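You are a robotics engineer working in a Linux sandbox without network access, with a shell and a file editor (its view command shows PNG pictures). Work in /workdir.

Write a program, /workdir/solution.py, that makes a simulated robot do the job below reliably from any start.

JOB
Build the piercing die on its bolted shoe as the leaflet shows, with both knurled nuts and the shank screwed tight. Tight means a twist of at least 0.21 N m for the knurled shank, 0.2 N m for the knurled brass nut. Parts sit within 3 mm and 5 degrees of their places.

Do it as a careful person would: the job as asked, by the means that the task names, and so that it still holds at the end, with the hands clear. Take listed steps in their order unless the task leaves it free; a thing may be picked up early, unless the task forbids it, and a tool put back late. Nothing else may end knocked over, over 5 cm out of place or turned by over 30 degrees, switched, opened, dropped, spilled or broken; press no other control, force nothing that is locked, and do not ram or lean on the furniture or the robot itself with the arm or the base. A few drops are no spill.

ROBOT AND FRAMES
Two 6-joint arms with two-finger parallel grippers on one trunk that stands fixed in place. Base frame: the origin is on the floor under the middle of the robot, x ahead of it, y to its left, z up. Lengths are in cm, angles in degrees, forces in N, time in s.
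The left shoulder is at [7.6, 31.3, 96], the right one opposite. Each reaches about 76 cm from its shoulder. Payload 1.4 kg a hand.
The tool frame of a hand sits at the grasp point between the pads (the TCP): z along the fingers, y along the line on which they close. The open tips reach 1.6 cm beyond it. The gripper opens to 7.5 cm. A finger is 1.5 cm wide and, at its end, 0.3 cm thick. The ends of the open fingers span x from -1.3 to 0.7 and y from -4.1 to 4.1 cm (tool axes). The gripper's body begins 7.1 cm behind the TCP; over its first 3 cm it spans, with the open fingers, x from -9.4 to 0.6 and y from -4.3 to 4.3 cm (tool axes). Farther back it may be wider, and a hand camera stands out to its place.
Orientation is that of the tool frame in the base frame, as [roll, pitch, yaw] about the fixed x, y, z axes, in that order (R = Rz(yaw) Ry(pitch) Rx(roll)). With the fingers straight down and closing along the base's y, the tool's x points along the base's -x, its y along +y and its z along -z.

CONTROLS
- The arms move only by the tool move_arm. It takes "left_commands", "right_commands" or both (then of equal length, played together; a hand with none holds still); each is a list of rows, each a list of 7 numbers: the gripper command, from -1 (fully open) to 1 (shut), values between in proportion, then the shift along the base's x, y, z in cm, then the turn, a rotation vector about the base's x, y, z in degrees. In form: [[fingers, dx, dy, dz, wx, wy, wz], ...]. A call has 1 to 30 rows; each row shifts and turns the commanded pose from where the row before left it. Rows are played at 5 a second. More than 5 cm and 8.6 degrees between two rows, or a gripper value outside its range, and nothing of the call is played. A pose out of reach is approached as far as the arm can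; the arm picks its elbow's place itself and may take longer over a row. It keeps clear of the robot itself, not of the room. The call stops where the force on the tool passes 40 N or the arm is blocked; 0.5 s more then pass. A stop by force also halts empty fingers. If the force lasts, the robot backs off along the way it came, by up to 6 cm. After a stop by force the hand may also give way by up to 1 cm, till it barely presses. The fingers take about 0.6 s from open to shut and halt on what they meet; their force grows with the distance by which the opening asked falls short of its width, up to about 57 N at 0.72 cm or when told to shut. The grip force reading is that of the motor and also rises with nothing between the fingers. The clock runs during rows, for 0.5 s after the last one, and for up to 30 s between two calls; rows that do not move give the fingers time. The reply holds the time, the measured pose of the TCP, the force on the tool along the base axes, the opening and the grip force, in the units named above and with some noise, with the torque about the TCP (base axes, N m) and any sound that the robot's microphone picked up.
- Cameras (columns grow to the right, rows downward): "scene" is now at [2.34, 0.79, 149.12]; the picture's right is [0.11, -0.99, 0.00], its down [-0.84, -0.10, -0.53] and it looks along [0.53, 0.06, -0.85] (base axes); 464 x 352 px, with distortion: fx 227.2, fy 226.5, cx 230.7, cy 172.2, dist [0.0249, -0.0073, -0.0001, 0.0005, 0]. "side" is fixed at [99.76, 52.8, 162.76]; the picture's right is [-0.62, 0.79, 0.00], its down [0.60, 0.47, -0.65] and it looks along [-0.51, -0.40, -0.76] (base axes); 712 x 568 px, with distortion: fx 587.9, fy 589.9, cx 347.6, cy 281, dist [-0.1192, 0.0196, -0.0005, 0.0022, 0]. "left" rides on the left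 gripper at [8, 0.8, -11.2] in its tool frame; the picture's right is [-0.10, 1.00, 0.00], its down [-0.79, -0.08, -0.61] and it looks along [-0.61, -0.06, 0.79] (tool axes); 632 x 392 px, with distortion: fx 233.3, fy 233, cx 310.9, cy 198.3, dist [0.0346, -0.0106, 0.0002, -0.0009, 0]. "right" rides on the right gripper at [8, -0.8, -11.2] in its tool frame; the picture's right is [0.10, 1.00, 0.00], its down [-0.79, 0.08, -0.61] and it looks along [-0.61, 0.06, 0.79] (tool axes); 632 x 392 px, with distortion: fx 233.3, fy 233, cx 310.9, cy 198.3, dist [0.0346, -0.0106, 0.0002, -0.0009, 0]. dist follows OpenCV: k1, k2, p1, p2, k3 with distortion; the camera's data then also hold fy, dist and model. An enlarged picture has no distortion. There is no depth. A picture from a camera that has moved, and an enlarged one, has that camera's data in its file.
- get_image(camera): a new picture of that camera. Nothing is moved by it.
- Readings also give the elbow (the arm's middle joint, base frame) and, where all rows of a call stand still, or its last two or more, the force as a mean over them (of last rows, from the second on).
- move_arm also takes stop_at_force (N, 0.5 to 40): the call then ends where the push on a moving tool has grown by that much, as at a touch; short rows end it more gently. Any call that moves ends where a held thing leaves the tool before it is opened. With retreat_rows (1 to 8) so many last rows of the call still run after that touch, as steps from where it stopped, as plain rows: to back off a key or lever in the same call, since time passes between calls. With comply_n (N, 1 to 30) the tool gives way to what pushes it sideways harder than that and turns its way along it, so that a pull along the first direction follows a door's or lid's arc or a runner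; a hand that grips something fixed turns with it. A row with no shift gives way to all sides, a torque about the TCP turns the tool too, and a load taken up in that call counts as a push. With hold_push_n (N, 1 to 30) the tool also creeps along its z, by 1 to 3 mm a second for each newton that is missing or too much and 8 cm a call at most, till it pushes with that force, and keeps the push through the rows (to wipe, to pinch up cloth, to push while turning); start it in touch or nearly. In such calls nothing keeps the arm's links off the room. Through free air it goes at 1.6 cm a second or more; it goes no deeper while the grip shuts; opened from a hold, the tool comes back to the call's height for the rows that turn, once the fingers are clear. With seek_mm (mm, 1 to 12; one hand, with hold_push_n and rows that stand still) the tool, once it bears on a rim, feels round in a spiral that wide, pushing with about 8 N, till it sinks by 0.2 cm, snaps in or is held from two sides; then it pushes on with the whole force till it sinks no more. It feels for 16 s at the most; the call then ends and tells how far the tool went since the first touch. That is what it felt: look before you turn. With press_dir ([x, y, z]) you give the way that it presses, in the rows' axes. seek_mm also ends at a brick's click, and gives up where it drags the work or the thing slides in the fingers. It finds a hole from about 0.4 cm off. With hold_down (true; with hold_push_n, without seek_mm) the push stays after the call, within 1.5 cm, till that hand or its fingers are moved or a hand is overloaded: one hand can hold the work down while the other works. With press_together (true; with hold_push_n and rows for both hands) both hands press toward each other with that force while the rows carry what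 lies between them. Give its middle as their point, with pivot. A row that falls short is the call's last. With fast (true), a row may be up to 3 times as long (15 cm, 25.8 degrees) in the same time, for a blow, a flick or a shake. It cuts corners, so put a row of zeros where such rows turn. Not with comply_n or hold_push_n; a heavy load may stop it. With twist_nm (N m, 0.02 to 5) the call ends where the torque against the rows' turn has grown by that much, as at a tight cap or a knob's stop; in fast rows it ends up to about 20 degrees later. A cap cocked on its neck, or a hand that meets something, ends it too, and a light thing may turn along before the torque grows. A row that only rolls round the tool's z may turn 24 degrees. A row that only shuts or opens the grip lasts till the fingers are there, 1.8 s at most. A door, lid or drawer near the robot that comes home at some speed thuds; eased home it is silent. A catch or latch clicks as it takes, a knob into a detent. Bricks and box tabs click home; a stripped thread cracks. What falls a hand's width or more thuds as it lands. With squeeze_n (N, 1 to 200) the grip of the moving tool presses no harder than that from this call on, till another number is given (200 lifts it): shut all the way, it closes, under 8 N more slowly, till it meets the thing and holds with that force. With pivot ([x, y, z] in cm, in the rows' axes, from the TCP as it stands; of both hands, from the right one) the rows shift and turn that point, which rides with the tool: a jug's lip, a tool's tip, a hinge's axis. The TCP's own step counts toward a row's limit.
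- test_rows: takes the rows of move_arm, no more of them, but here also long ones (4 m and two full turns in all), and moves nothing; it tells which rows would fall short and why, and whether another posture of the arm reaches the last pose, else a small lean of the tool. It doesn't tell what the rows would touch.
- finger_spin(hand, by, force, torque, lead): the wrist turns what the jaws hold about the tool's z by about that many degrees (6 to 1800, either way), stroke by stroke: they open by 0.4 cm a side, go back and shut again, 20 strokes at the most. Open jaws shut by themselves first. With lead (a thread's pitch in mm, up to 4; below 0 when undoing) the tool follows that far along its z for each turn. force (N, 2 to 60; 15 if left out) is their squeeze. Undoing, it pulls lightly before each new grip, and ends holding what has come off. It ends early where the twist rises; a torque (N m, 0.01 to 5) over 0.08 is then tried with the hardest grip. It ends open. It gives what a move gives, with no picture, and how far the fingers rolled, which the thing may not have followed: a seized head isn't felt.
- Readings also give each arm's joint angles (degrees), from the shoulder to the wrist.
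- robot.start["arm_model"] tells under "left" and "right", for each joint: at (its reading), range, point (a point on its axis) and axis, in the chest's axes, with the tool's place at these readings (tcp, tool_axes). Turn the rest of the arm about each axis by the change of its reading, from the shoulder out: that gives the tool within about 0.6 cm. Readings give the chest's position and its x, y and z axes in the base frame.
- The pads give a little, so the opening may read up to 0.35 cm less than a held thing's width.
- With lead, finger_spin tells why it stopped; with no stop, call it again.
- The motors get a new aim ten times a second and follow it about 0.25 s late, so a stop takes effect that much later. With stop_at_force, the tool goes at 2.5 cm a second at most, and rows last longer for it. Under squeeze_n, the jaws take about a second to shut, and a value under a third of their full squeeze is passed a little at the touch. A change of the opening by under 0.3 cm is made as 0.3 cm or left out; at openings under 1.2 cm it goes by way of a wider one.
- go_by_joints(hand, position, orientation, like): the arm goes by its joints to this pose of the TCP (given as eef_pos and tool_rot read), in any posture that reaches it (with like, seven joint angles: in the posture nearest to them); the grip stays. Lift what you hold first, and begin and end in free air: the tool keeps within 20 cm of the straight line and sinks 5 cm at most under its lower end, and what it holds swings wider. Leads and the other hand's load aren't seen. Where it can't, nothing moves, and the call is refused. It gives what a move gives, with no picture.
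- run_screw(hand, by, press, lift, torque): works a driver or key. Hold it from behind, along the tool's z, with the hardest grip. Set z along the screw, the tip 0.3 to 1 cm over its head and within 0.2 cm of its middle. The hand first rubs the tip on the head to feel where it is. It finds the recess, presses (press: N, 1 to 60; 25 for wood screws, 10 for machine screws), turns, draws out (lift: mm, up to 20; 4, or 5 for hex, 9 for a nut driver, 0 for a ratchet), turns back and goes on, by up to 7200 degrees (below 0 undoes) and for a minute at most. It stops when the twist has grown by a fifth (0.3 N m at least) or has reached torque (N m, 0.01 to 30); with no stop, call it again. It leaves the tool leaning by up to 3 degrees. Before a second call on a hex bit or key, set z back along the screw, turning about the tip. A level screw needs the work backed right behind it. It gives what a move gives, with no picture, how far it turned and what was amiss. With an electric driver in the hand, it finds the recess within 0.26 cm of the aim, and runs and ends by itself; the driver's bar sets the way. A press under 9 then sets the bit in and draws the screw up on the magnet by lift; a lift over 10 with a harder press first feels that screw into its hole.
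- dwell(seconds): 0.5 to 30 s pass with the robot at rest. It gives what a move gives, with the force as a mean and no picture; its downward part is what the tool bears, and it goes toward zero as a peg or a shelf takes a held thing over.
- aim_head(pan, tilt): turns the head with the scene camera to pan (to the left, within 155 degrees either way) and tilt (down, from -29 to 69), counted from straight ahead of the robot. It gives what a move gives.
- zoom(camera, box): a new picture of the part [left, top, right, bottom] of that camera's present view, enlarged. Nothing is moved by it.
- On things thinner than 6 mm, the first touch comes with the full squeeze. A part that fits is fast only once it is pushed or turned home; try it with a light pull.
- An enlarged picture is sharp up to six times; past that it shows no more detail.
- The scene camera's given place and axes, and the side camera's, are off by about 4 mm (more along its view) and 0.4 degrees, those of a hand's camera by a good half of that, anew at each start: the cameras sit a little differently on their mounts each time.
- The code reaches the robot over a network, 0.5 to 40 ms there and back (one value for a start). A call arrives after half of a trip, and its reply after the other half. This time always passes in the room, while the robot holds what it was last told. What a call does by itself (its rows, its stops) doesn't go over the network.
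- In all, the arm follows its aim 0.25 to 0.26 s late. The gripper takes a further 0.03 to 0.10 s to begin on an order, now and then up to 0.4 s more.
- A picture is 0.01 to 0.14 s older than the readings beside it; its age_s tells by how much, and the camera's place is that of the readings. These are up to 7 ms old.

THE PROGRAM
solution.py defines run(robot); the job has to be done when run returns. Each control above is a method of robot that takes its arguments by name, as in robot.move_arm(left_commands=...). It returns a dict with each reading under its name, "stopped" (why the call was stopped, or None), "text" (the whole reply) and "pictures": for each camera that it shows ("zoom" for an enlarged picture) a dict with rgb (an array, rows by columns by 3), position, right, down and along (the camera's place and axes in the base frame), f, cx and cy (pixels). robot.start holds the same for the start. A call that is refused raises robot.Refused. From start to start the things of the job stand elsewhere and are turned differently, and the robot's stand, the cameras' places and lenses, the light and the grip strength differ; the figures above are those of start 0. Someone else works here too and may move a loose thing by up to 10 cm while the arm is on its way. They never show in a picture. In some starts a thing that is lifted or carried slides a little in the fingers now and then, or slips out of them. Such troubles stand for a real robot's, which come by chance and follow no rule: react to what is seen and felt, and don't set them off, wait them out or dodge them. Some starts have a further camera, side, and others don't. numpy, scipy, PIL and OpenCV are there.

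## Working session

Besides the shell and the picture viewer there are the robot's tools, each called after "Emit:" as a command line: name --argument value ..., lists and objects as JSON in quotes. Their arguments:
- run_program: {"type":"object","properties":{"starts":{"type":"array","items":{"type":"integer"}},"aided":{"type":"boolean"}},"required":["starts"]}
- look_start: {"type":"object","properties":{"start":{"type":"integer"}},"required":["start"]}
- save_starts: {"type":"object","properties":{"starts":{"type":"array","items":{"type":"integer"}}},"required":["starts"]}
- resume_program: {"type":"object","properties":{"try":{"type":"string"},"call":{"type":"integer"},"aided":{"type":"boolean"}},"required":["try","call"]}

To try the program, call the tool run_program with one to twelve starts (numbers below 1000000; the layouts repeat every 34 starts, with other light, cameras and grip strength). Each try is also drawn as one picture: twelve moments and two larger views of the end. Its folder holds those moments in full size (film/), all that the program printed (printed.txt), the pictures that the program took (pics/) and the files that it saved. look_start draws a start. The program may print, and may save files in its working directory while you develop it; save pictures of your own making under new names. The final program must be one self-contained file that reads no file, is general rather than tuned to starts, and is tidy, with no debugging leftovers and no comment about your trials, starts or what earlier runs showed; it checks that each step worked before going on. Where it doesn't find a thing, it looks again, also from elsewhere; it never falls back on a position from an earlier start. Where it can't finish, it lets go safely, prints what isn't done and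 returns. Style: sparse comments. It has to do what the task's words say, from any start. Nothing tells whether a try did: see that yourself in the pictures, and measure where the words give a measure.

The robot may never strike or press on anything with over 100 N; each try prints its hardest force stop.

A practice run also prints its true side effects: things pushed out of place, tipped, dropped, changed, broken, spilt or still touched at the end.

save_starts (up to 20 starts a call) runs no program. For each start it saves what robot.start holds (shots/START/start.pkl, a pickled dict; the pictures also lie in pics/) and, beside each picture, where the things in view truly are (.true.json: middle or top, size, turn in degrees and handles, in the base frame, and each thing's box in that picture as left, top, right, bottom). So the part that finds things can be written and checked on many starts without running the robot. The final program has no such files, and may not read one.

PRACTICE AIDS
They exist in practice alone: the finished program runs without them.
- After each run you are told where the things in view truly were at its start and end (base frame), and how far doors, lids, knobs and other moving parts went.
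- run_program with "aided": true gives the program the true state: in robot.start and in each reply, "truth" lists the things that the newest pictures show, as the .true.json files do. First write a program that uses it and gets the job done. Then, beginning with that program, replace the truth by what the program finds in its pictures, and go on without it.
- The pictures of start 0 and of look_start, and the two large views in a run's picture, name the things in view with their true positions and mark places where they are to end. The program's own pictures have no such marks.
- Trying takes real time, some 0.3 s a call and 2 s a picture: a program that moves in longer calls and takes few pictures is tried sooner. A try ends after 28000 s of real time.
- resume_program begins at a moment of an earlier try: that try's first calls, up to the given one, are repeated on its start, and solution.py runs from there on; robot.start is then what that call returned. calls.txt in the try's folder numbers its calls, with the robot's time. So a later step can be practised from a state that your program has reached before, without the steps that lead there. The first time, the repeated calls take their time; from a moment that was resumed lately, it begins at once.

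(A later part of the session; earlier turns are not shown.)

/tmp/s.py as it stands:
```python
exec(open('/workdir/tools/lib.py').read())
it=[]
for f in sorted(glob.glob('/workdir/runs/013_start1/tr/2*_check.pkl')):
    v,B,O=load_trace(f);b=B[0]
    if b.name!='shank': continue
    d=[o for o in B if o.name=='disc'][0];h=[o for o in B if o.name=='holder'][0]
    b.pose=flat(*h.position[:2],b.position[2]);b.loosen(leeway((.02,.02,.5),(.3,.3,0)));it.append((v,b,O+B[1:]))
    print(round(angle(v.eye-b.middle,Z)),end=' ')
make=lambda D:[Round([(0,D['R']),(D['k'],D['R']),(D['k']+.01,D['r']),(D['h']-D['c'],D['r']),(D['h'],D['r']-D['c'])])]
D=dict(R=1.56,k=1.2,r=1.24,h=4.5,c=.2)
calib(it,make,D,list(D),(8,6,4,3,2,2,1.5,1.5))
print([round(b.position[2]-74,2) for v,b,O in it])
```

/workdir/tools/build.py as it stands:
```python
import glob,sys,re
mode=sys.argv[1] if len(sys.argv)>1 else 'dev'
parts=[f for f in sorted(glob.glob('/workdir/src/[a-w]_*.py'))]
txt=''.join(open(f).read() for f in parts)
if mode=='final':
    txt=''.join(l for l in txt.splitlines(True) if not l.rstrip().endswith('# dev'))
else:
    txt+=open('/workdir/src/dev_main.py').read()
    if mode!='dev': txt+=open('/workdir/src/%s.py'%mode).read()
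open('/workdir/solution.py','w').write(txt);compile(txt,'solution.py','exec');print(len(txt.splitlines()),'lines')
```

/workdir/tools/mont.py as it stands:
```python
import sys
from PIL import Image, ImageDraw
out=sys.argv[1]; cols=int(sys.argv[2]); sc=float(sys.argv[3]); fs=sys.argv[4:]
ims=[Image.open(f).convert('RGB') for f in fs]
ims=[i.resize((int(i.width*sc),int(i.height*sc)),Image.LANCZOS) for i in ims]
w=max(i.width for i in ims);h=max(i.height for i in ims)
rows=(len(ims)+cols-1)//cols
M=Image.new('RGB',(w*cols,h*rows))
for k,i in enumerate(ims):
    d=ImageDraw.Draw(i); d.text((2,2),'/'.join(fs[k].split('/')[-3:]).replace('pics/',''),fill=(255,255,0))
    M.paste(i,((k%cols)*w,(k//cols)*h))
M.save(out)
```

```bash
cd /workdir; python3 tools/build.py x_try; timeout 300 python3 tools/fake.py 3; tail -1 /tmp/fake_start3/log.txt; python3 tools/build.py final; grep -n "note(\|checkpoint\|# dev\|open(\|pickle\|traceback" solution.py; diff /tmp/final_032.py solution.py | grep -c '^[<>]'; cp solution.py /tmp/final_035.py; rm -rf /tmp/src_035; cp -r src /tmp/src_035; python3 - <<'E'
import numpy as np
r=np.random.default_rng(2912); n=r.integers(200,999000,12).tolist(); n[0]+=29-n[0]%34
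print(n,[k%34 for k in n])
E
```

```text
2578 lines
3 t 919 pics 223 calls 654
The die is built, with both nuts and the shank tight.
2441 lines
38
[699817, 846426, 229282, 705447, 339505, 1399, 642538, 685481, 246529, 23027, 406398, 382472] [29, 30, 20, 15, 15, 5, 6, 7, 29, 9, 30, 6]
```

Emit:
run_program --starts '[699817,846426,229282,705447]'

```text
start 699817: the program ran to its end; ended at 1139 s after 708 calls; force stops 0; side effects: none; picture: runs/035_start699817/film.png
truly, at the start (base frame, cm): black die block middle [31.4, 4.1, 74.8], turned -164.0 degrees; yellow stripper plate middle [28.9, 39.9, 74.4], turned 106.0 degrees; short locating pin middle [41.4, -3.4, 74.5], turned 43.0 degrees; red punch holder middle [32.8, -21.1, 76.2], turned 85.0 degrees; black backing disc middle [45.1, -8.8, 74.4], turned -145.0 degrees; guide pillar middle [52.5, 47.1, 80.0], turned -121.0 degrees; steel die button middle [54.4, 57.7, 74.8], turned -30.0 degrees; green spacer middle [57.4, 14.7, 74.5], turned -90.0 degrees; blue die spring middle [58.7, 3.7, 76.6], turned 113.0 degrees; brass guide bush middle [64.4, -12.8, 75.2], turned 3.0 degrees; piercing punch middle [47.6, 38.9, 77.2], turned -121.0 degrees; guide pillar middle [49.9, 42.8, 80.0], turned -121.0 degrees; steel die button middle [56.0, 22.7, 74.8], turned -6.0 degrees; green spacer middle [29.8, 17.5, 74.5], turned 168.0 degrees; blue die spring middle [41.9, -26.3, 76.6], turned -122.0 degrees; brass guide bush middle [54.0, -30.5, 75.2], turned -89.0 degrees
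truly, at the end (base frame, cm): black die block middle [45.0, 10.0, 77.2], turned 90.0 degrees; yellow stripper plate middle [44.9, 10.1, 79.4], turned 90.0 degrees; short locating pin middle [44.9, 9.9, 77.8], turned 166.0 degrees; red punch holder middle [45.0, 10.0, 84.6], turned 90.0 degrees; black backing disc middle [45.0, 10.0, 85.0], turned 105.0 degrees; guide pillar middle [45.0, 18.5, 79.8], turned 13.0 degrees; steel die button middle [45.0, 11.6, 77.2], turned 32.0 degrees; green spacer middle [45.0, 14.1, 78.5], turned 90.0 degrees; blue die spring middle [45.1, 18.6, 79.0], turned -163.0 degrees; brass guide bush middle [45.1, 18.5, 82.8], turned 47.0 degrees; piercing punch middle [45.0, 11.6, 81.9], turned -121.0 degrees; guide pillar middle [45.0, 1.5, 79.8], turned -167.0 degrees; steel die button middle [45.0, 8.4, 77.2], turned -28.0 degrees; green spacer middle [44.9, 6.0, 78.5], turned -120.0 degrees; blue die spring middle [44.8, 1.5, 79.0], turned 166.0 degrees; brass guide bush middle [45.0, 1.5, 82.8], turned -90.0 degrees
The die is built, with both nuts and the shank tight.

start 846426: the program ran to its end; ended at 1170 s after 762 calls; force stops 0; side effects: none; picture: runs/035_start846426/film.png
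truly, at the start (base frame, cm): black die block middle [27.0, 43.2, 74.8], turned 94.0 degrees; yellow stripper plate middle [35.1, 51.0, 74.4], turned 78.0 degrees; short locating pin middle [41.6, 33.4, 75.0], turned -9.0 degrees; red punch holder middle [32.9, -33.8, 76.2], turned -97.0 degrees; black backing disc middle [63.9, -45.1, 74.4], turned -106.0 degrees; guide pillar middle [56.4, 38.7, 80.0], turned -92.0 degrees; steel die button middle [28.4, 16.0, 74.8], turned 167.0 degrees; green spacer middle [56.1, 51.8, 74.5], turned 120.0 degrees; blue die spring middle [37.8, -15.4, 76.6], turned 75.0 degrees; brass guide bush middle [48.1, -36.5, 75.2], turned 98.0 degrees; piercing punch middle [56.1, 29.2, 77.2], turned -92.0 degrees; guide pillar middle [56.3, 33.7, 80.0], turned -92.0 degrees; steel die button middle [46.7, 38.1, 74.8], turned 108.0 degrees; green spacer middle [32.6, 24.2, 74.5], turned -38.0 degrees; blue die spring middle [54.7, -40.7, 76.6], turned 141.0 degrees; brass guide bush middle [41.4, -25.0, 75.2], turned -115.0 degrees
truly, at the end (base frame, cm): black die block middle [45.0, 5.1, 77.2], turned -90.0 degrees; yellow stripper plate middle [45.1, 5.0, 79.4], turned -90.0 degrees; short locating pin middle [45.0, 5.1, 77.8], turned -7.0 degrees; red punch holder middle [45.1, 5.0, 84.6], turned -90.0 degrees; black backing disc middle [45.0, 5.1, 85.0], turned -96.0 degrees; guide pillar middle [45.1, 13.5, 79.8], turned 166.0 degrees; steel die button middle [45.0, 3.5, 77.2], turned -150.0 degrees; green spacer middle [45.0, 9.0, 78.5], turned 13.0 degrees; blue die spring middle [44.9, -3.6, 79.0], turned 3.0 degrees; brass guide bush middle [45.0, -3.5, 82.8], turned 24.0 degrees; piercing punch middle [45.1, 6.6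, 81.9], turned -91.0 degrees; guide pillar middle [45.0, -3.5, 79.8], turned 91.0 degrees; steel die button middle [45.0, 6.6, 77.2], turned -59.0 degrees; green spacer middle [45.0, 1.0, 78.5], turned 21.0 degrees; blue die spring middle [45.1, 13.4, 79.0], turned 68.0 degrees; brass guide bush middle [45.2, 13.5, 82.8], turned -137.0 degrees
The die is built, with both nuts and the shank tight.

start 229282: the program ran to its end; ended at 1153 s after 783 calls; force stops 0; side effects: none; picture: runs/035_start229282/film.png
truly, at the start (base frame, cm): black die block middle [31.9, -7.5, 74.8], turned 131.0 degrees; yellow stripper plate middle [37.8, 16.9, 74.4], turned -102.0 degrees; short locating pin middle [56.9, 4.6, 75.0], turned -79.0 degrees; red punch holder middle [32.8, -36.6, 76.2], turned -103.0 degrees; black backing disc middle [47.6, -43.0, 74.4], turned -178.0 degrees; guide pillar middle [60.5, 33.5, 80.0], turned -100.0 degrees; steel die button middle [55.1, -21.9, 74.8], turned 7.0 degrees; green spacer middle [51.4, 30.2, 74.5], turned -64.0 degrees; blue die spring middle [61.1, -9.2, 76.6], turned -117.0 degrees; brass guide bush middle [49.3, -28.7, 75.2], turned -11.0 degrees; piercing punch middle [58.9, 24.1, 77.2], turned -100.0 degrees; guide pillar middle [59.6, 28.6, 80.0], turned -100.0 degrees; steel die button middle [32.9, 1.1, 74.8], turned 130.0 degrees; green spacer middle [29.0, 10.0, 74.5], turned -90.0 degrees; blue die spring middle [60.2, -30.9, 76.6], turned 48.0 degrees; brass guide bush middle [41.3, -52.4, 75.2], turned 1.0 degrees
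truly, at the end (base frame, cm): black die block middle [44.9, -5.0, 77.2], turned 90.0 degrees; yellow stripper plate middle [45.1, -4.9, 79.4], turned -90.0 degrees; short locating pin middle [44.9, -5.0, 77.8], turned -59.0 degrees; red punch holder middle [45.0, -5.0, 84.6], turned 89.0 degrees; black backing disc middle [44.9, -5.0, 85.0], turned 132.0 degrees; guide pillar middle [45.0, 3.5, 79.8], turned -99.0 degrees; steel die button middle [44.9, -3.4, 77.2], turned -176.0 degrees; green spacer middle [45.1, -0.9, 78.5], turned -76.0 degrees; blue die spring middle [45.1, 3.5, 79.0], turned -80.0 degrees; brass guide bush middle [45.1, 3.5, 82.8], turned 36.0 degrees; piercing punch middle [45.0, -3.4, 81.9], turned 179.0 degrees; guide pillar middle [44.9, -13.5, 79.8], turned 153.0 degrees; steel die button middle [44.9, -6.6, 77.2], turned -120.0 degrees; green spacer middle [45.1, -9.0, 78.5], turned -6.0 degrees; blue die spring middle [44.9, -13.5, 79.0], turned 94.0 degrees; brass guide bush middle [44.8, -13.5, 82.8], turned -75.0 degrees
The die is built, with both nuts and the shank tight.

start 705447: the program ran to its end; ended at 1164 s after 742 calls; force stops 0; side effects: none; picture: runs/035_start705447/film.png
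truly, at the start (base frame, cm): black die block middle [37.0, 28.9, 74.8], turned 11.0 degrees; yellow stripper plate middle [33.3, 11.4, 74.4], turned 178.0 degrees; short locating pin middle [44.7, 18.1, 75.0], turned -130.0 degrees; red punch holder middle [33.1, -39.3, 76.2], turned 75.0 degrees; black backing disc middle [67.2, -52.5, 74.4], turned -64.0 degrees; guide pillar middle [52.1, 36.9, 80.0], turned -90.0 degrees; steel die button middle [43.5, -25.0, 74.8], turned 71.0 degrees; green spacer middle [31.8, 20.9, 74.5], turned 171.0 degrees; blue die spring middle [49.0, -20.2, 76.6], turned -57.0 degrees; brass guide bush middle [60.8, -42.1, 75.2], turned -128.0 degrees; piercing punch middle [52.1, 27.4, 77.2], turned -90.0 degrees; guide pillar middle [52.1, 31.9, 80.0], turned -90.0 degrees; steel die button middle [24.2, 22.0, 74.8], turned 136.0 degrees; green spacer middle [49.3, 10.8, 74.5], turned 67.0 degrees; blue die spring middle [31.2, -10.7, 76.6], turned 65.0 degrees; brass guide bush middle [46.8, -48.5, 75.2], turned -57.0 degrees
truly, at the end (base frame, cm): black die block middle [45.0, -4.9, 77.2], turned -90.0 degrees; yellow stripper plate middle [45.0, -5.0, 79.4], turned -90.0 degrees; short locating pin middle [44.9, -4.9, 77.8], turned -11.0 degrees; red punch holder middle [45.1, -4.9, 84.6], turned -90.0 degrees; black backing disc middle [45.1, -5.0, 85.0], turned 7.0 degrees; guide pillar middle [45.1, 3.6, 79.8], turned -127.0 degrees; steel die button middle [44.9, -6.6, 77.2], turned 60.0 degrees; green spacer middle [45.0, -9.0, 78.5], turned -177.0 degrees; blue die spring middle [45.1, 3.6, 79.0], turned -93.0 degrees; brass guide bush middle [45.2, 3.6, 82.8], turned -134.0 degrees; piercing punch middle [45.1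, -6.5, 81.9], turned 115.0 degrees; guide pillar middle [45.0, -13.5, 79.8], turned 146.0 degrees; steel die button middle [45.0, -3.4, 77.2], turned 100.0 degrees; green spacer middle [45.1, -0.9, 78.5], turned 57.0 degrees; blue die spring middle [44.9, -13.5, 79.0], turned 172.0 degrees; brass guide bush middle [45.0, -13.5, 82.8], turned 74.0 degrees
Trying again: the spacer is not where it was
The die is built, with both nuts and the shank tight.
```

```bash
cd /workdir; cmp solution.py /tmp/final_035.py && echo same; cat > /tmp/endm.py <<'E'
import sys,glob,json,os
from PIL import Image, ImageDraw
ds=sys.argv[1:];W,H=632,389
im=Image.new('RGB',(W*2,H*((len(ds)+1)//2)))
for i,d in enumerate(ds):
    f=max(glob.glob(d+'/pics/*_zoom.png'),key=lambda f:int(os.path.basename(f).split('_')[0]))
    p=Image.open(f).convert('RGB');p.thumbnail((W,H));ImageDraw.Draw(p).text((4,4),d,fill=(255,255,0));im.paste(p,((i%2)*W,(i//2)*H))
im.save('/workdir/pics/m.png')
E
python3 /tmp/endm.py runs/035_start* runs/032_start31 runs/032_start33 runs/032_start129
```

```text
same
```

View /workdir/pics/m.png

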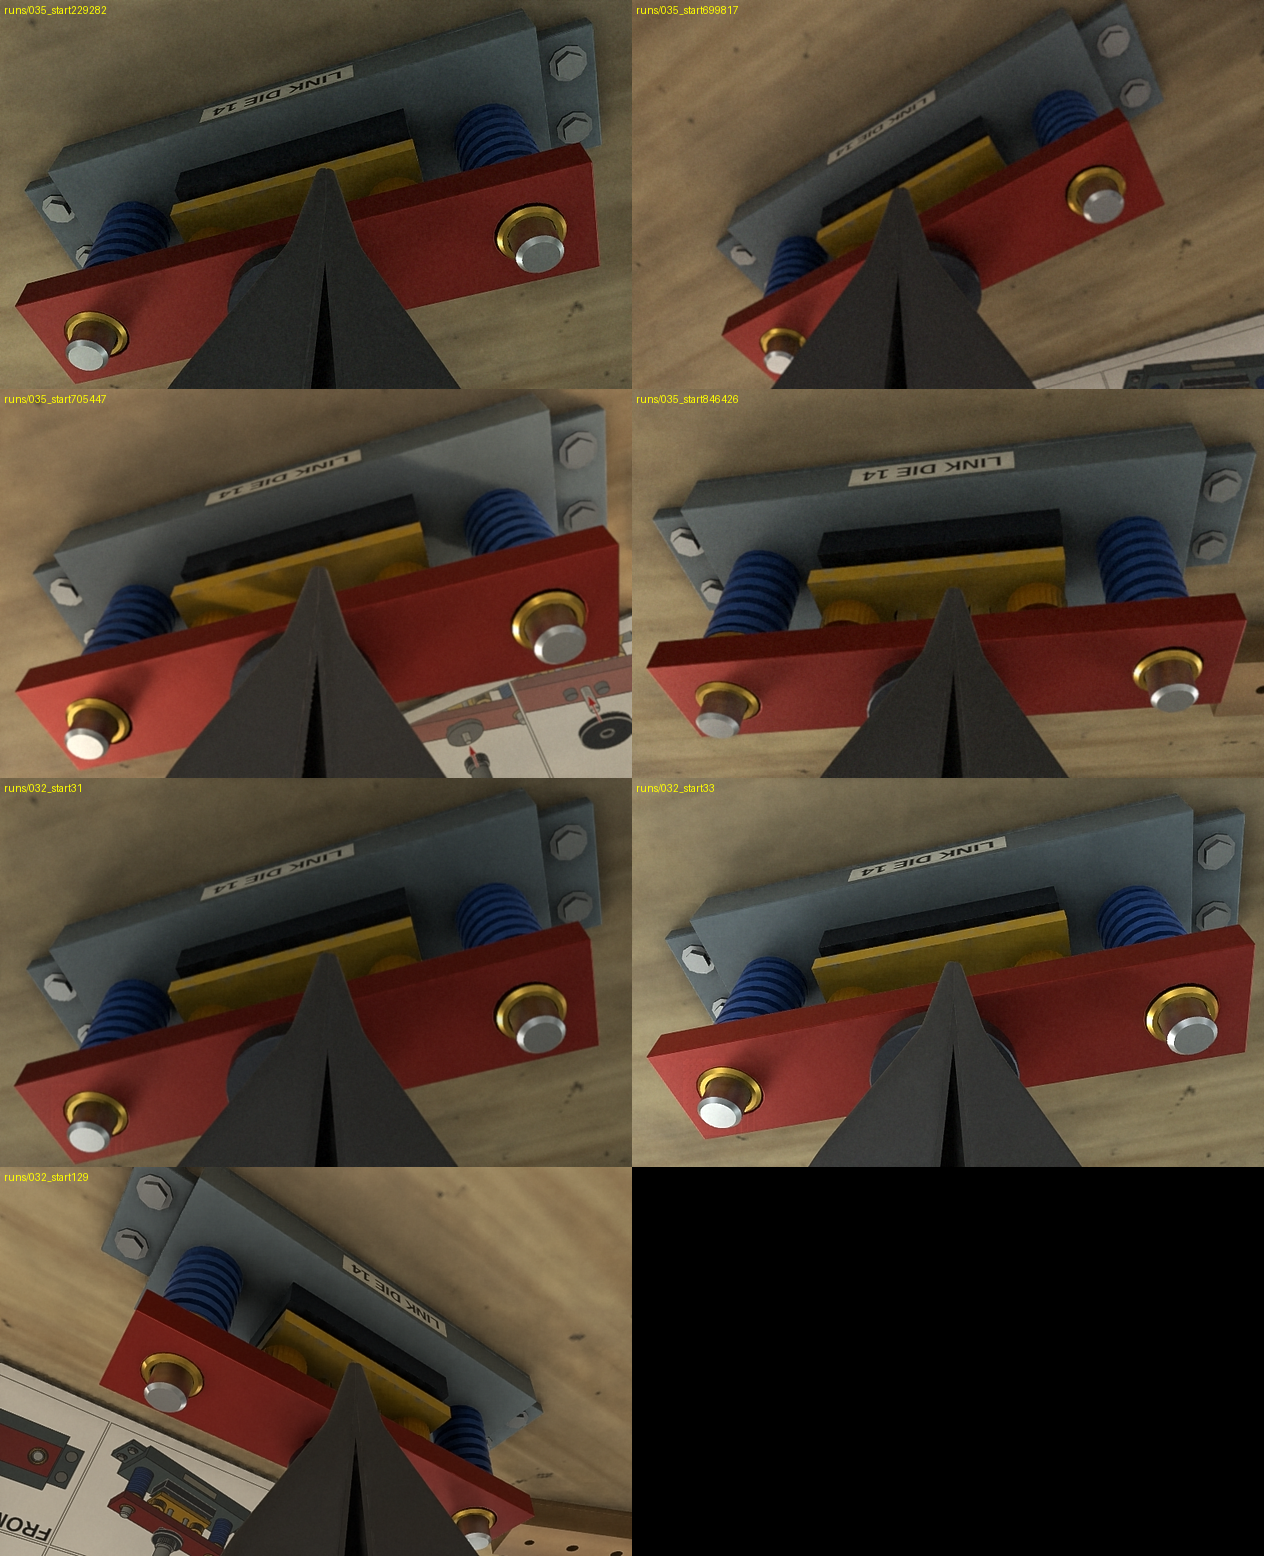

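```bash
cd /workdir; cmp solution.py /tmp/final_035.py && echo same; wc -l solution.py; ls runs | tail -8
```

```text
same
2441 solution.py
032_start31
032_start32
032_start33
034_start32
035_start229282
035_start699817
035_start705447
035_start846426
```

Emit:
run_program --starts '[339505,1399,642538,685481]'

```text
start 339505: the program ran to its end; ended at 1307 s after 838 calls; force stops 0; side effects: none; picture: runs/036_start339505/film.png
truly, at the start (base frame, cm): black die block middle [37.0, 28.9, 74.8], turned 11.0 degrees; yellow stripper plate middle [33.3, 11.4, 74.4], turned 178.0 degrees; short locating pin middle [44.7, 18.1, 75.0], turned -130.0 degrees; red punch holder middle [33.1, -39.3, 76.2], turned 75.0 degrees; black backing disc middle [67.2, -52.5, 74.4], turned -64.0 degrees; guide pillar middle [52.1, 36.9, 80.0], turned -90.0 degrees; steel die button middle [43.5, -25.0, 74.8], turned 71.0 degrees; green spacer middle [31.8, 20.9, 74.5], turned 171.0 degrees; blue die spring middle [49.0, -20.2, 76.6], turned -57.0 degrees; brass guide bush middle [60.8, -42.1, 75.2], turned -128.0 degrees; piercing punch middle [52.1, 27.4, 77.2], turned -90.0 degrees; guide pillar middle [52.1, 31.9, 80.0], turned -90.0 degrees; steel die button middle [24.2, 22.0, 74.8], turned 136.0 degrees; green spacer middle [49.3, 10.8, 74.5], turned 67.0 degrees; blue die spring middle [31.2, -10.7, 76.6], turned 65.0 degrees; brass guide bush middle [46.8, -48.5, 75.2], turned -57.0 degrees
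truly, at the end (base frame, cm): black die block middle [45.0, -5.0, 77.2], turned -90.0 degrees; yellow stripper plate middle [45.0, -5.0, 79.4], turned -90.0 degrees; short locating pin middle [45.0, -5.0, 77.8], turned -10.0 degrees; red punch holder middle [45.0, -5.0, 84.6], turned -90.0 degrees; black backing disc middle [45.0, -5.0, 85.0], turned -18.0 degrees; guide pillar middle [45.1, 3.4, 79.8], turned -127.0 degrees; steel die button middle [45.0, -6.6, 77.2], turned 59.0 degrees; green spacer middle [45.0, -9.0, 78.5], turned -178.0 degrees; blue die spring middle [45.1, 3.4, 79.0], turned -82.0 degrees; brass guide bush middle [45.2, 3.4, 82.8], turned -136.0 degrees; piercing punch middle [45.1, -6.6, 81.9], turned 90.0 degrees; guide pillar middle [45.0, -13.5, 79.8], turned 146.0 degrees; steel die button middle [45.0, -3.4, 77.2], turned 102.0 degrees; green spacer middle [45.0, -1.0, 78.5], turned -7.0 degrees; blue die spring middle [44.9, -13.5, 79.0], turned -9.0 degrees; brass guide bush middle [44.9, -13.6, 82.8], turned 64.0 degrees
The die is built, with both nuts and the shank tight.

start 1399: the program ran to its end; ended at 1149 s after 736 calls; force stops 0; side effects: none; picture: runs/036_start1399/film.png
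truly, at the start (base frame, cm): black die block middle [36.1, -3.3, 74.8], turned 50.0 degrees; yellow stripper plate middle [34.0, 12.0, 74.4], turned -114.0 degrees; short locating pin middle [47.5, 0.0, 75.0], turned 171.0 degrees; red punch holder middle [26.9, -33.5, 76.2], turned 86.0 degrees; black backing disc middle [45.8, -42.8, 74.4], turned -104.0 degrees; guide pillar middle [52.0, 24.0, 80.0], turned -90.0 degrees; steel die button middle [65.7, 7.4, 74.8], turned 142.0 degrees; green spacer middle [29.5, 29.2, 74.5], turned -180.0 degrees; blue die spring middle [32.8, -13.7, 76.6], turned -137.0 degrees; brass guide bush middle [53.2, -44.4, 75.2], turned -28.0 degrees; piercing punch middle [52.0, 14.5, 77.2], turned -90.0 degrees; guide pillar middle [52.0, 19.0, 80.0], turned -90.0 degrees; steel die button middle [63.1, -6.6, 74.8], turned -141.0 degrees; green spacer middle [58.8, 32.0, 74.5], turned 150.0 degrees; blue die spring middle [55.9, -62.9, 76.6], turned 27.0 degrees; brass guide bush middle [42.7, -53.2, 75.2], turned -158.0 degrees
truly, at the end (base frame, cm): black die block middle [45.0, -15.1, 77.2], turned 90.0 degrees; yellow stripper plate middle [45.0, -15.0, 79.4], turned -90.0 degrees; short locating pin middle [45.0, -15.1, 77.8], turned -118.0 degrees; red punch holder middle [45.0, -15.2, 84.6], turned 90.0 degrees; black backing disc middle [45.0, -15.1, 85.0], turned -39.0 degrees; guide pillar middle [45.1, -6.6, 79.8], turned -147.0 degrees; steel die button middle [45.0, -13.5, 77.2], turned -87.0 degrees; green spacer middle [45.0, -19.0, 78.5], turned -108.0 degrees; blue die spring middle [44.9, -23.6, 79.0], turned -78.0 degrees; brass guide bush middle [45.2, -6.6, 82.8], turned 14.0 degrees; piercing punch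 middle [45.1, -13.6, 81.9], turned -174.0 degrees; guide pillar middle [45.0, -23.5, 79.8], turned -141.0 degrees; steel die button middle [45.0, -16.7, 77.2], turned 111.0 degrees; green spacer middle [45.1, -11.0, 78.5], turned 78.0 degrees; blue die spring middle [45.1, -6.6, 79.0], turned 62.0 degrees; brass guide bush middle [44.9, -23.6, 82.8], turned -163.0 degrees
Trying again: the stripper is not where it was
The die is built, with both nuts and the shank tight.

start 642538: the program ran to its end; ended at 1094 s after 713 calls; force stops 0; side effects: none; picture: runs/036_start642538/film.png
truly, at the start (base frame, cm): black die block middle [46.1, 43.8, 74.8], turned 12.0 degrees; yellow stripper plate middle [36.2, 9.3, 74.4], turned -122.0 degrees; short locating pin middle [39.4, 35.9, 75.0], turned 125.0 degrees; red punch holder middle [30.6, -37.1, 76.2], turned 75.0 degrees; black backing disc middle [40.2, -56.1, 74.4], turned 16.0 degrees; guide pillar middle [52.8, 34.6, 80.0], turned -103.0 degrees; steel die button middle [49.5, 12.0, 74.8], turned -145.0 degrees; green spacer middle [32.9, 31.8, 74.5], turned 176.0 degrees; blue die spring middle [51.9, -42.5, 76.6], turned -123.0 degrees; brass guide bush middle [56.7, -28.1, 75.2], turned 31.0 degrees; piercing punch middle [50.7, 25.3, 77.2], turned -103.0 degrees; guide pillar middle [51.7, 29.7, 80.0], turned -103.0 degrees; steel die button middle [53.3, 6.0, 74.8], turned 83.0 degrees; green spacer middle [38.2, 29.2, 74.5], turned 29.0 degrees; blue die spring middle [34.6, -13.4, 76.6], turned -47.0 degrees; brass guide bush middle [41.5, -31.7, 75.2], turned -165.0 degrees
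truly, at the end (base frame, cm): black die block middle [45.0, -4.9, 77.2], turned -90.0 degrees; yellow stripper plate middle [45.1, -5.0, 79.4], turned -90.0 degrees; short locating pin middle [45.0, -4.9, 77.8], turned -71.0 degrees; red punch holder middle [45.1, -4.9, 84.6], turned -90.0 degrees; black backing disc middle [45.1, -4.9, 85.0], turned -49.0 degrees; guide pillar middle [45.0, -13.5, 79.8], turned -90.0 degrees; steel die button middle [45.0, -3.3, 77.2], turned -121.0 degrees; green spacer middle [45.0, -9.0, 78.5], turned 91.0 degrees; blue die spring middle [45.2, 3.5, 79.0], turned -102.0 degrees; brass guide bush middle [45.2, 3.6, 82.8], turned 29.0 degrees; piercing punch middle [45.1, -3.4, 81.9], turned -79.0 degrees; guide pillar middle [45.1, 3.5, 79.8], turned -115.0 degrees; steel die button middle [45.0, -6.6, 77.2], turned -2.0 degrees; green spacer middle [45.1, -0.9, 78.5], turned -115.0 degrees; blue die spring middle [44.9, -13.5, 79.0], turned -32.0 degrees; brass guide bush middle [45.0, -13.5, 82.8], turned -76.0 degrees
The die is built, with both nuts and the shank tight.

start 685481: the program ran to its end; ended at 1252 s after 862 calls; force stops 0; side effects: none; picture: runs/036_start685481/film.png
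truly, at the start (base frame, cm): black die block middle [34.9, -4.5, 74.8], turned -91.0 degrees; yellow stripper plate middle [33.4, 51.4, 74.4], turned 139.0 degrees; short locating pin middle [45.4, 19.1, 75.0], turned -113.0 degrees; red punch holder middle [29.6, -25.1, 76.2], turned -90.0 degrees; black backing disc middle [48.6, -29.4, 74.4], turned -174.0 degrees; guide pillar middle [50.3, 40.0, 80.0], turned -88.0 degrees; steel die button middle [35.5, 8.5, 74.8], turned -169.0 degrees; green spacer middle [25.0, 3.5, 74.5], turned -132.0 degrees; blue die spring middle [37.3, -17.3, 76.6], turned 12.0 degrees; brass guide bush middle [47.5, -22.1, 75.2], turned 75.0 degrees; piercing punch middle [50.6, 30.5, 77.2], turned -88.0 degrees; guide pillar middle [50.5, 35.0, 80.0], turned -88.0 degrees; steel die button middle [29.1, 25.3, 74.8], turned -128.0 degrees; green spacer middle [36.2, 36.0, 74.5], turned -158.0 degrees; blue die spring middle [59.2, -24.0, 76.6], turned 135.0 degrees; brass guide bush middle [55.3, -0.9, 75.2], turned 5.0 degrees
truly, at the end (base frame, cm): black die block middle [45.0, 5.1, 77.2], turned -90.0 degrees; yellow stripper plate middle [45.1, 5.1, 79.4], turned 90.0 degrees; short locating pin middle [44.9, 5.1, 77.8], turned -28.0 degrees; red punch holder middle [45.1, 5.0, 84.6], turned -90.0 degrees; black backing disc middle [45.1, 5.1, 85.0], turned -117.0 degrees; guide pillar middle [45.1, 13.5, 79.8], turned 174.0 degrees; steel die button middle [45.0, 6.7, 77.2], turned 31.0 degrees; green spacer middle [45.0, 1.1, 78.5], turned 84.0 degrees; blue die spring middle [44.9, -3.5, 79.0], turned -71.0 degrees; brass guide bush middle [45.0, -3.4, 82.8], turned 4.0 degrees; piercing punch middle [45.1, 6.7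, 81.9], turned -64.0 degrees; guide pillar middle [45.0, -3.5, 79.8], turned 151.0 degrees; steel die button middle [45.0, 3.4, 77.2], turned -53.0 degrees; green spacer middle [45.0, 9.1, 78.5], turned -158.0 degrees; blue die spring middle [45.1, 13.5, 79.0], turned -167.0 degrees; brass guide bush middle [45.2, 13.5, 82.8], turned 29.0 degrees
Trying again: the punch stands 5 mm high
Trying again: the disc slipped out of the fingers
The die is built, with both nuts and the shank tight.
```

```bash
cd /workdir; ls runs/036_start339505 runs/036_start339505/film; cat /tmp/lst.py; cat /tmp/mont.py
```

```text
runs/036_start339505:
calls.txt
film
film.png
pics
printed.txt
solution.py

runs/036_start339505/film:
00_0s.png
01_50s.png
02_89s.png
03_153s.png
04_223s.png
05_316s.png
06_435s.png
07_604s.png
08_789s.png
09_975s.png
10_1146s.png
11_1307s.png
import json,glob,sys,os
import numpy as np
from PIL import Image
d=sys.argv[1]
for f in sorted(glob.glob(d+'/pics/*.json'), key=lambda f:int(os.path.basename(f).split('_')[0])):
    j=json.load(open(f))
    n=int(os.path.basename(f).split('_')[0])
    p=np.array(j['position']);a=np.array(j['along'])
    if p[2]<135 and n>=int(sys.argv[2]):
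        hit=p+a*(74.6-p[2])/a[2]
        print(n, np.round(p,1), 'hit',np.round(hit[:2],1), 'f',round(j['f']), Image.open(f[:-5]+'.png').size)
import sys,glob
from PIL import Image, ImageDraw
d=sys.argv[1]; ns=sys.argv[2:]
W,H=520,320; C=3
im=Image.new('RGB',(W*C,H*((len(ns)+C-1)//C)))
for i,n in enumerate(ns):
    f=glob.glob(f'{d}/pics/{int(n):03d}_*.png')[0]
    p=Image.open(f).convert('RGB'); p.thumbnail((W,H)); ImageDraw.Draw(p).text((4,4),n,fill=(255,255,0))
    im.paste(p,((i%C)*W,(i//C)*H))
im.save('/workdir/pics/m.png')
```

View /workdir/runs/036_start685481/film.png

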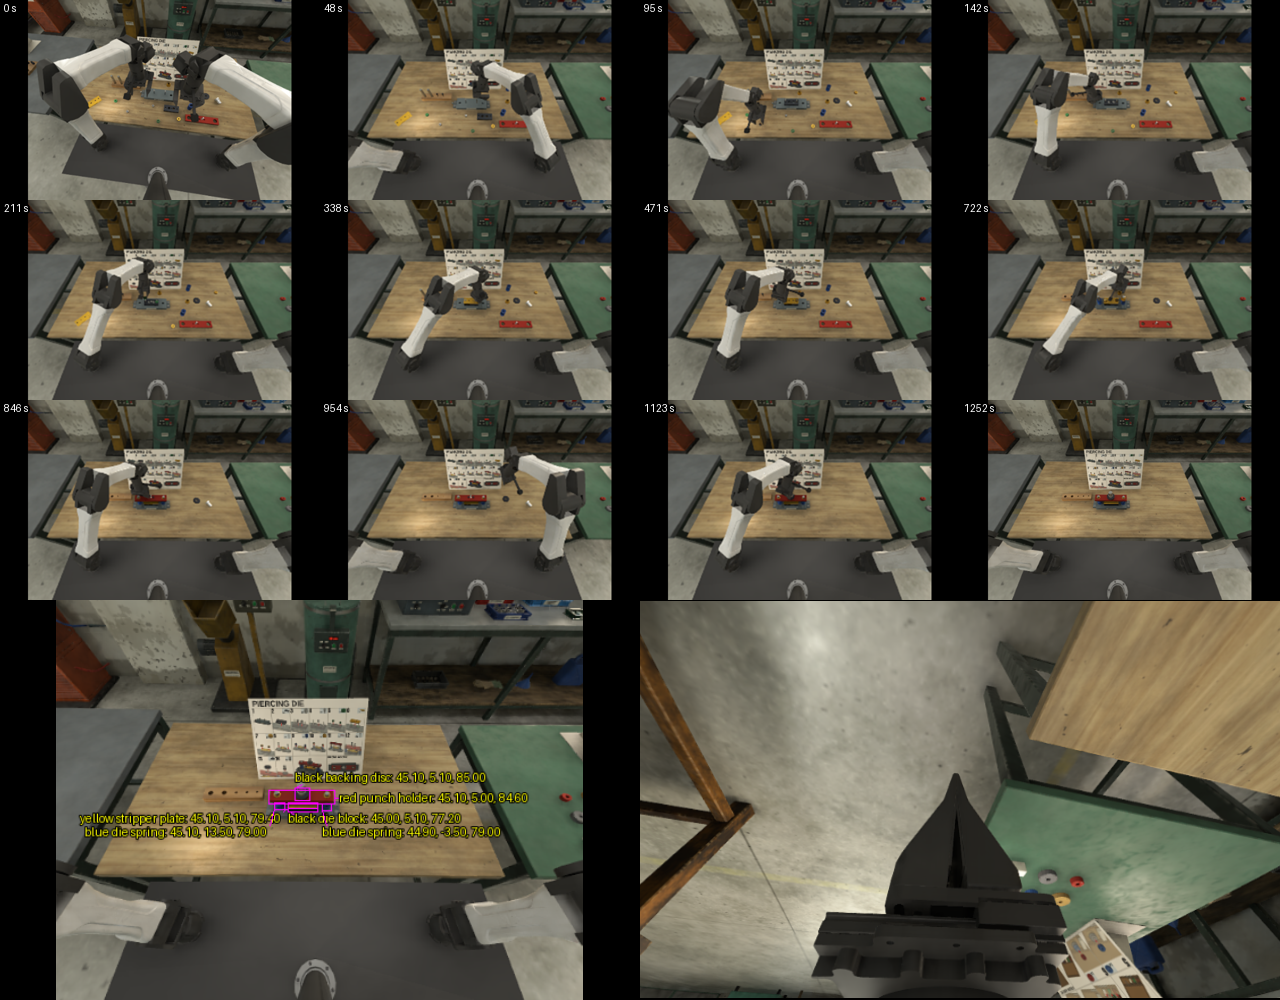

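```bash
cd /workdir
for d in runs/032_start33 runs/032_start129 runs/035_* runs/036_*; do echo "== $d $(ls $d/pics/*.png | wc -l) pics"; cat $d/printed.txt; ls $d/pics/*.png | sort -t/ -k4 -n | tail -4 | xargs -n1 basename | tr '\n' ' '; echo; done
python3 -c "
from PIL import Image;import glob
print(Image.open(glob.glob('/workdir/runs/036_start685481/film/11_*')[0]).size)"
python3 /tmp/lst.py runs/036_start685481 150 | tail -60; tail -25 runs/036_start685481/calls.txt | cut -c1-200
```

```text
== runs/032_start33 291 pics
Trying again: the stripper slipped out of the fingers
The die is built, with both nuts and the shank tight.
903_zoom.png 905_zoom.png 907_zoom.png 911_zoom.png 
== runs/032_start129 451 pics
The die is built, with both nuts and the shank tight.
1193_zoom.png 1195_zoom.png 1197_zoom.png 1201_zoom.png 
== runs/035_start229282 259 pics
The die is built, with both nuts and the shank tight.
829_zoom.png 831_zoom.png 833_zoom.png 837_zoom.png 
== runs/035_start699817 245 pics
The die is built, with both nuts and the shank tight.
753_zoom.png 756_zoom.png 758_zoom.png 762_zoom.png 
== runs/035_start705447 268 pics
Trying again: the spacer is not where it was
The die is built, with both nuts and the shank tight.
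788_zoom.png 790_zoom.png 792_zoom.png 796_zoom.png 
== runs/035_start846426 260 pics
The die is built, with both nuts and the shank tight.
807_zoom.png 809_zoom.png 811_zoom.png 815_zoom.png 
== runs/036_start1399 265 pics
Trying again: the stripper is not where it was
The die is built, with both nuts and the shank tight.
781_zoom.png 783_zoom.png 785_zoom.png 789_zoom.png 
== runs/036_start339505 267 pics
The die is built, with both nuts and the shank tight.
886_zoom.png 888_zoom.png 890_zoom.png 894_zoom.png 
== runs/036_start642538 245 pics
The die is built, with both nuts and the shank tight.
757_zoom.png 760_zoom.png 762_zoom.png 766_zoom.png 
== runs/036_start685481 324 pics
Trying again: the punch stands 5 mm high
Trying again: the disc slipped out of the fingers
The die is built, with both nuts and the shank tight.
908_zoom.png 910_zoom.png 912_zoom.png 917_zoom.png 
(640, 400)
719 [ 42.1  -0.4 102.5] hit [49.7 16.3] f 1390 (632, 389)
720 [ 42.   -0.4 102.4] hit [49.7 16.2] f 559 (632, 389)
723 [ 42.1  -0.2 102.3] hit [49.8 16.4] f 1391 (632, 389)
724 [ 42.1  -0.3 102.3] hit [49.8 16.4] f 559 (632, 389)
726 [ 42.2  -0.4 102.3] hit [49.6 16.3] f 1390 (632, 389)
727 [ 42.2  -0.4 102.3] hit [49.6 16.3] f 559 (632, 389)
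731 [42.3 -0.4 99.4] hit [48.7 14.6] f 586 (632, 389)
734 [ 36.8 -33.4  85.7] hit [ 55.2 -26.9] f 709 (632, 389)
736 [ 37.2 -33.3  83.7] hit [ 52.3 -28.1] f 1029 (632, 389)
763 [ 38.1 -22.8  86.2] hit [ 57.7 -20.6] f 689 (632, 389)
765 [ 38.  -23.2  83.7] hit [ 53.4 -21.4] f 1023 (632, 389)
774 [36.4 -4.  97.3] hit [64.5 22.1] f 1246 (632, 389)
775 [36.4 -4.  97.3] hit [64.5 22.1] f 436 (632, 389)
777 [36.1 -4.1 95.9] hit [63.5 21.6] f 1266 (632, 389)
778 [36.1 -4.  95.9] hit [63.5 21.6] f 436 (632, 389)
782 [36.2 -3.9 95. ] hit [62.5 20.6] f 1266 (632, 389)
783 [36.2 -3.9 95. ] hit [62.5 20.6] f 436 (632, 389)
786 [36.2 -4.1 95.5] hit [63.  20.9] f 435 (632, 389)
788 [ 32.8 -46.4  80.1] hit [-108.4 -158. ] f 645 (632, 389)
790 [ 32.6 -46.6  78. ] hit [-128.  -174.7] f 1007 (632, 389)
799 [ 44.9   6.2 105.1] hit [44.1  2.7] f 1384 (632, 389)
800 [ 44.9   6.2 105.1] hit [44.1  2.7] f 893 (632, 389)
802 [ 44.7   6.2 104.1] hit [44.4  2.9] f 1390 (632, 389)
803 [ 44.7   6.2 104.1] hit [44.4  2.9] f 877 (632, 389)
806 [ 44.8   6.2 104.4] hit [44.6  3.1] f 1390 (632, 389)
807 [ 44.7   6.3 104.4] hit [44.6  3.2] f 873 (632, 389)
809 [ 44.8   6.4 103.2] hit [44.4  2.9] f 1390 (632, 389)
810 [ 44.8   6.4 103.2] hit [44.4  2.9] f 857 (632, 389)
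812 [ 44.8   6.5 106.3] hit [44.4  2.6] f 1157 (632, 389)
816 [ 41.8  -5.1 101.7] hit [53.4 27.5] f 489 (632, 389)
820 [41.8 -5.5 97.1] hit [50.7 22.4] f 382 (632, 389)
825 [41.9 -5.3 97.1] hit [50.6 22.4] f 382 (632, 389)
829 [41.7 -5.4 96.7] hit [50.6 22.3] f 377 (632, 389)
833 [42.  -5.2 96.9] hit [50.9 22.5] f 383 (632, 389)
838 [42.  -5.3 96.5] hit [50.5 22. ] f 378 (632, 389)
842 [42.  -5.4 96.7] hit [50.9 22.4] f 384 (632, 389)
847 [41.6 -5.3 96.2] hit [50.  21.6] f 374 (632, 389)
851 [42.  -5.4 96.4] hit [50.7 21.8] f 384 (632, 389)
855 [41.7 -5.4 96.3] hit [50.3 21.3] f 384 (632, 389)
858 [42.  -5.3 96.2] hit [50.4 21.5] f 384 (632, 389)
866 [41.8 -5.4 96.3] hit [50.5 21.5] f 388 (632, 389)
871 [ 41.3  -5.5 101.4] hit [52.6 26.9] f 503 (632, 389)
873 [42.  -5.3 96.4] hit [50.4 21.7] f 395 (632, 389)
876 [ 36.6  -1.6 101.4] hit [65.3 19.7] f 474 (632, 389)
878 [ 29.7  -1.  103.3] hit [51.3  5.6] f 673 (632, 389)
880 [39.1 18.7 95.7] hit [65.   7.6] f 428 (632, 389)
883 [38.6 18.6 92.9] hit [61.   9.4] f 369 (632, 389)
885 [38.5 18.5 92.8] hit [61.3  9.3] f 369 (632, 389)
887 [38.3 18.6 92.7] hit [61.7  9. ] f 372 (632, 389)
889 [38.1 18.6 92.8] hit [61.6  9. ] f 370 (632, 389)
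891 [37.9 18.6 92.8] hit [61.5  8.9] f 370 (632, 389)
896 [ 31.6  -0.7 101.1] hit [51.   5.6] f 606 (632, 389)
899 [32.3 -5.2 98.6] hit [48.3 -5.9] f 473 (632, 389)
902 [32.9 -5.1 95.7] hit [46.7 -5.7] f 412 (632, 389)
904 [33.2 -5.2 95.8] hit [47.2 -5.8] f 412 (632, 389)
906 [33.5 -5.2 95.8] hit [47.3 -5.8] f 411 (632, 389)
908 [33.6 -5.1 95.9] hit [47.3 -5.8] f 411 (632, 389)
910 [33.8 -5.1 96. ] hit [47.3 -5.9] f 412 (632, 389)
912 [34.2 -5.2 96.2] hit [48.3 -5.8] f 410 (632, 389)
917 [ 31.5  -0.4 101. ] hit [50.6  5.3] f 594 (632, 389)
838 1185.4 s move_arm
839 1189.1 s move_arm
840 1189.1 s zoom
841 1195.9 s move_arm
842 1201.3 s move_arm
843 1201.4 s zoom
844 1205.4 s move_arm
845 1206.5 s move_arm
846 1206.5 s zoom
847 1211.0 s move_arm
848 1211.0 s zoom
849 1214.8 s move_arm
850 1214.9 s zoom
851 1218.8 s move_arm
852 1218.8 s zoom
853 1222.8 s move_arm
854 1222.8 s zoom
855 1227.0 s move_arm
856 1227.0 s zoom
857 1232.3 s move_arm
858 1233.6 s move_arm
859 1239.1 s move_arm
860 1244.7 s move_arm
861 1244.7 s zoom
862 1251.7 s move_arm
```

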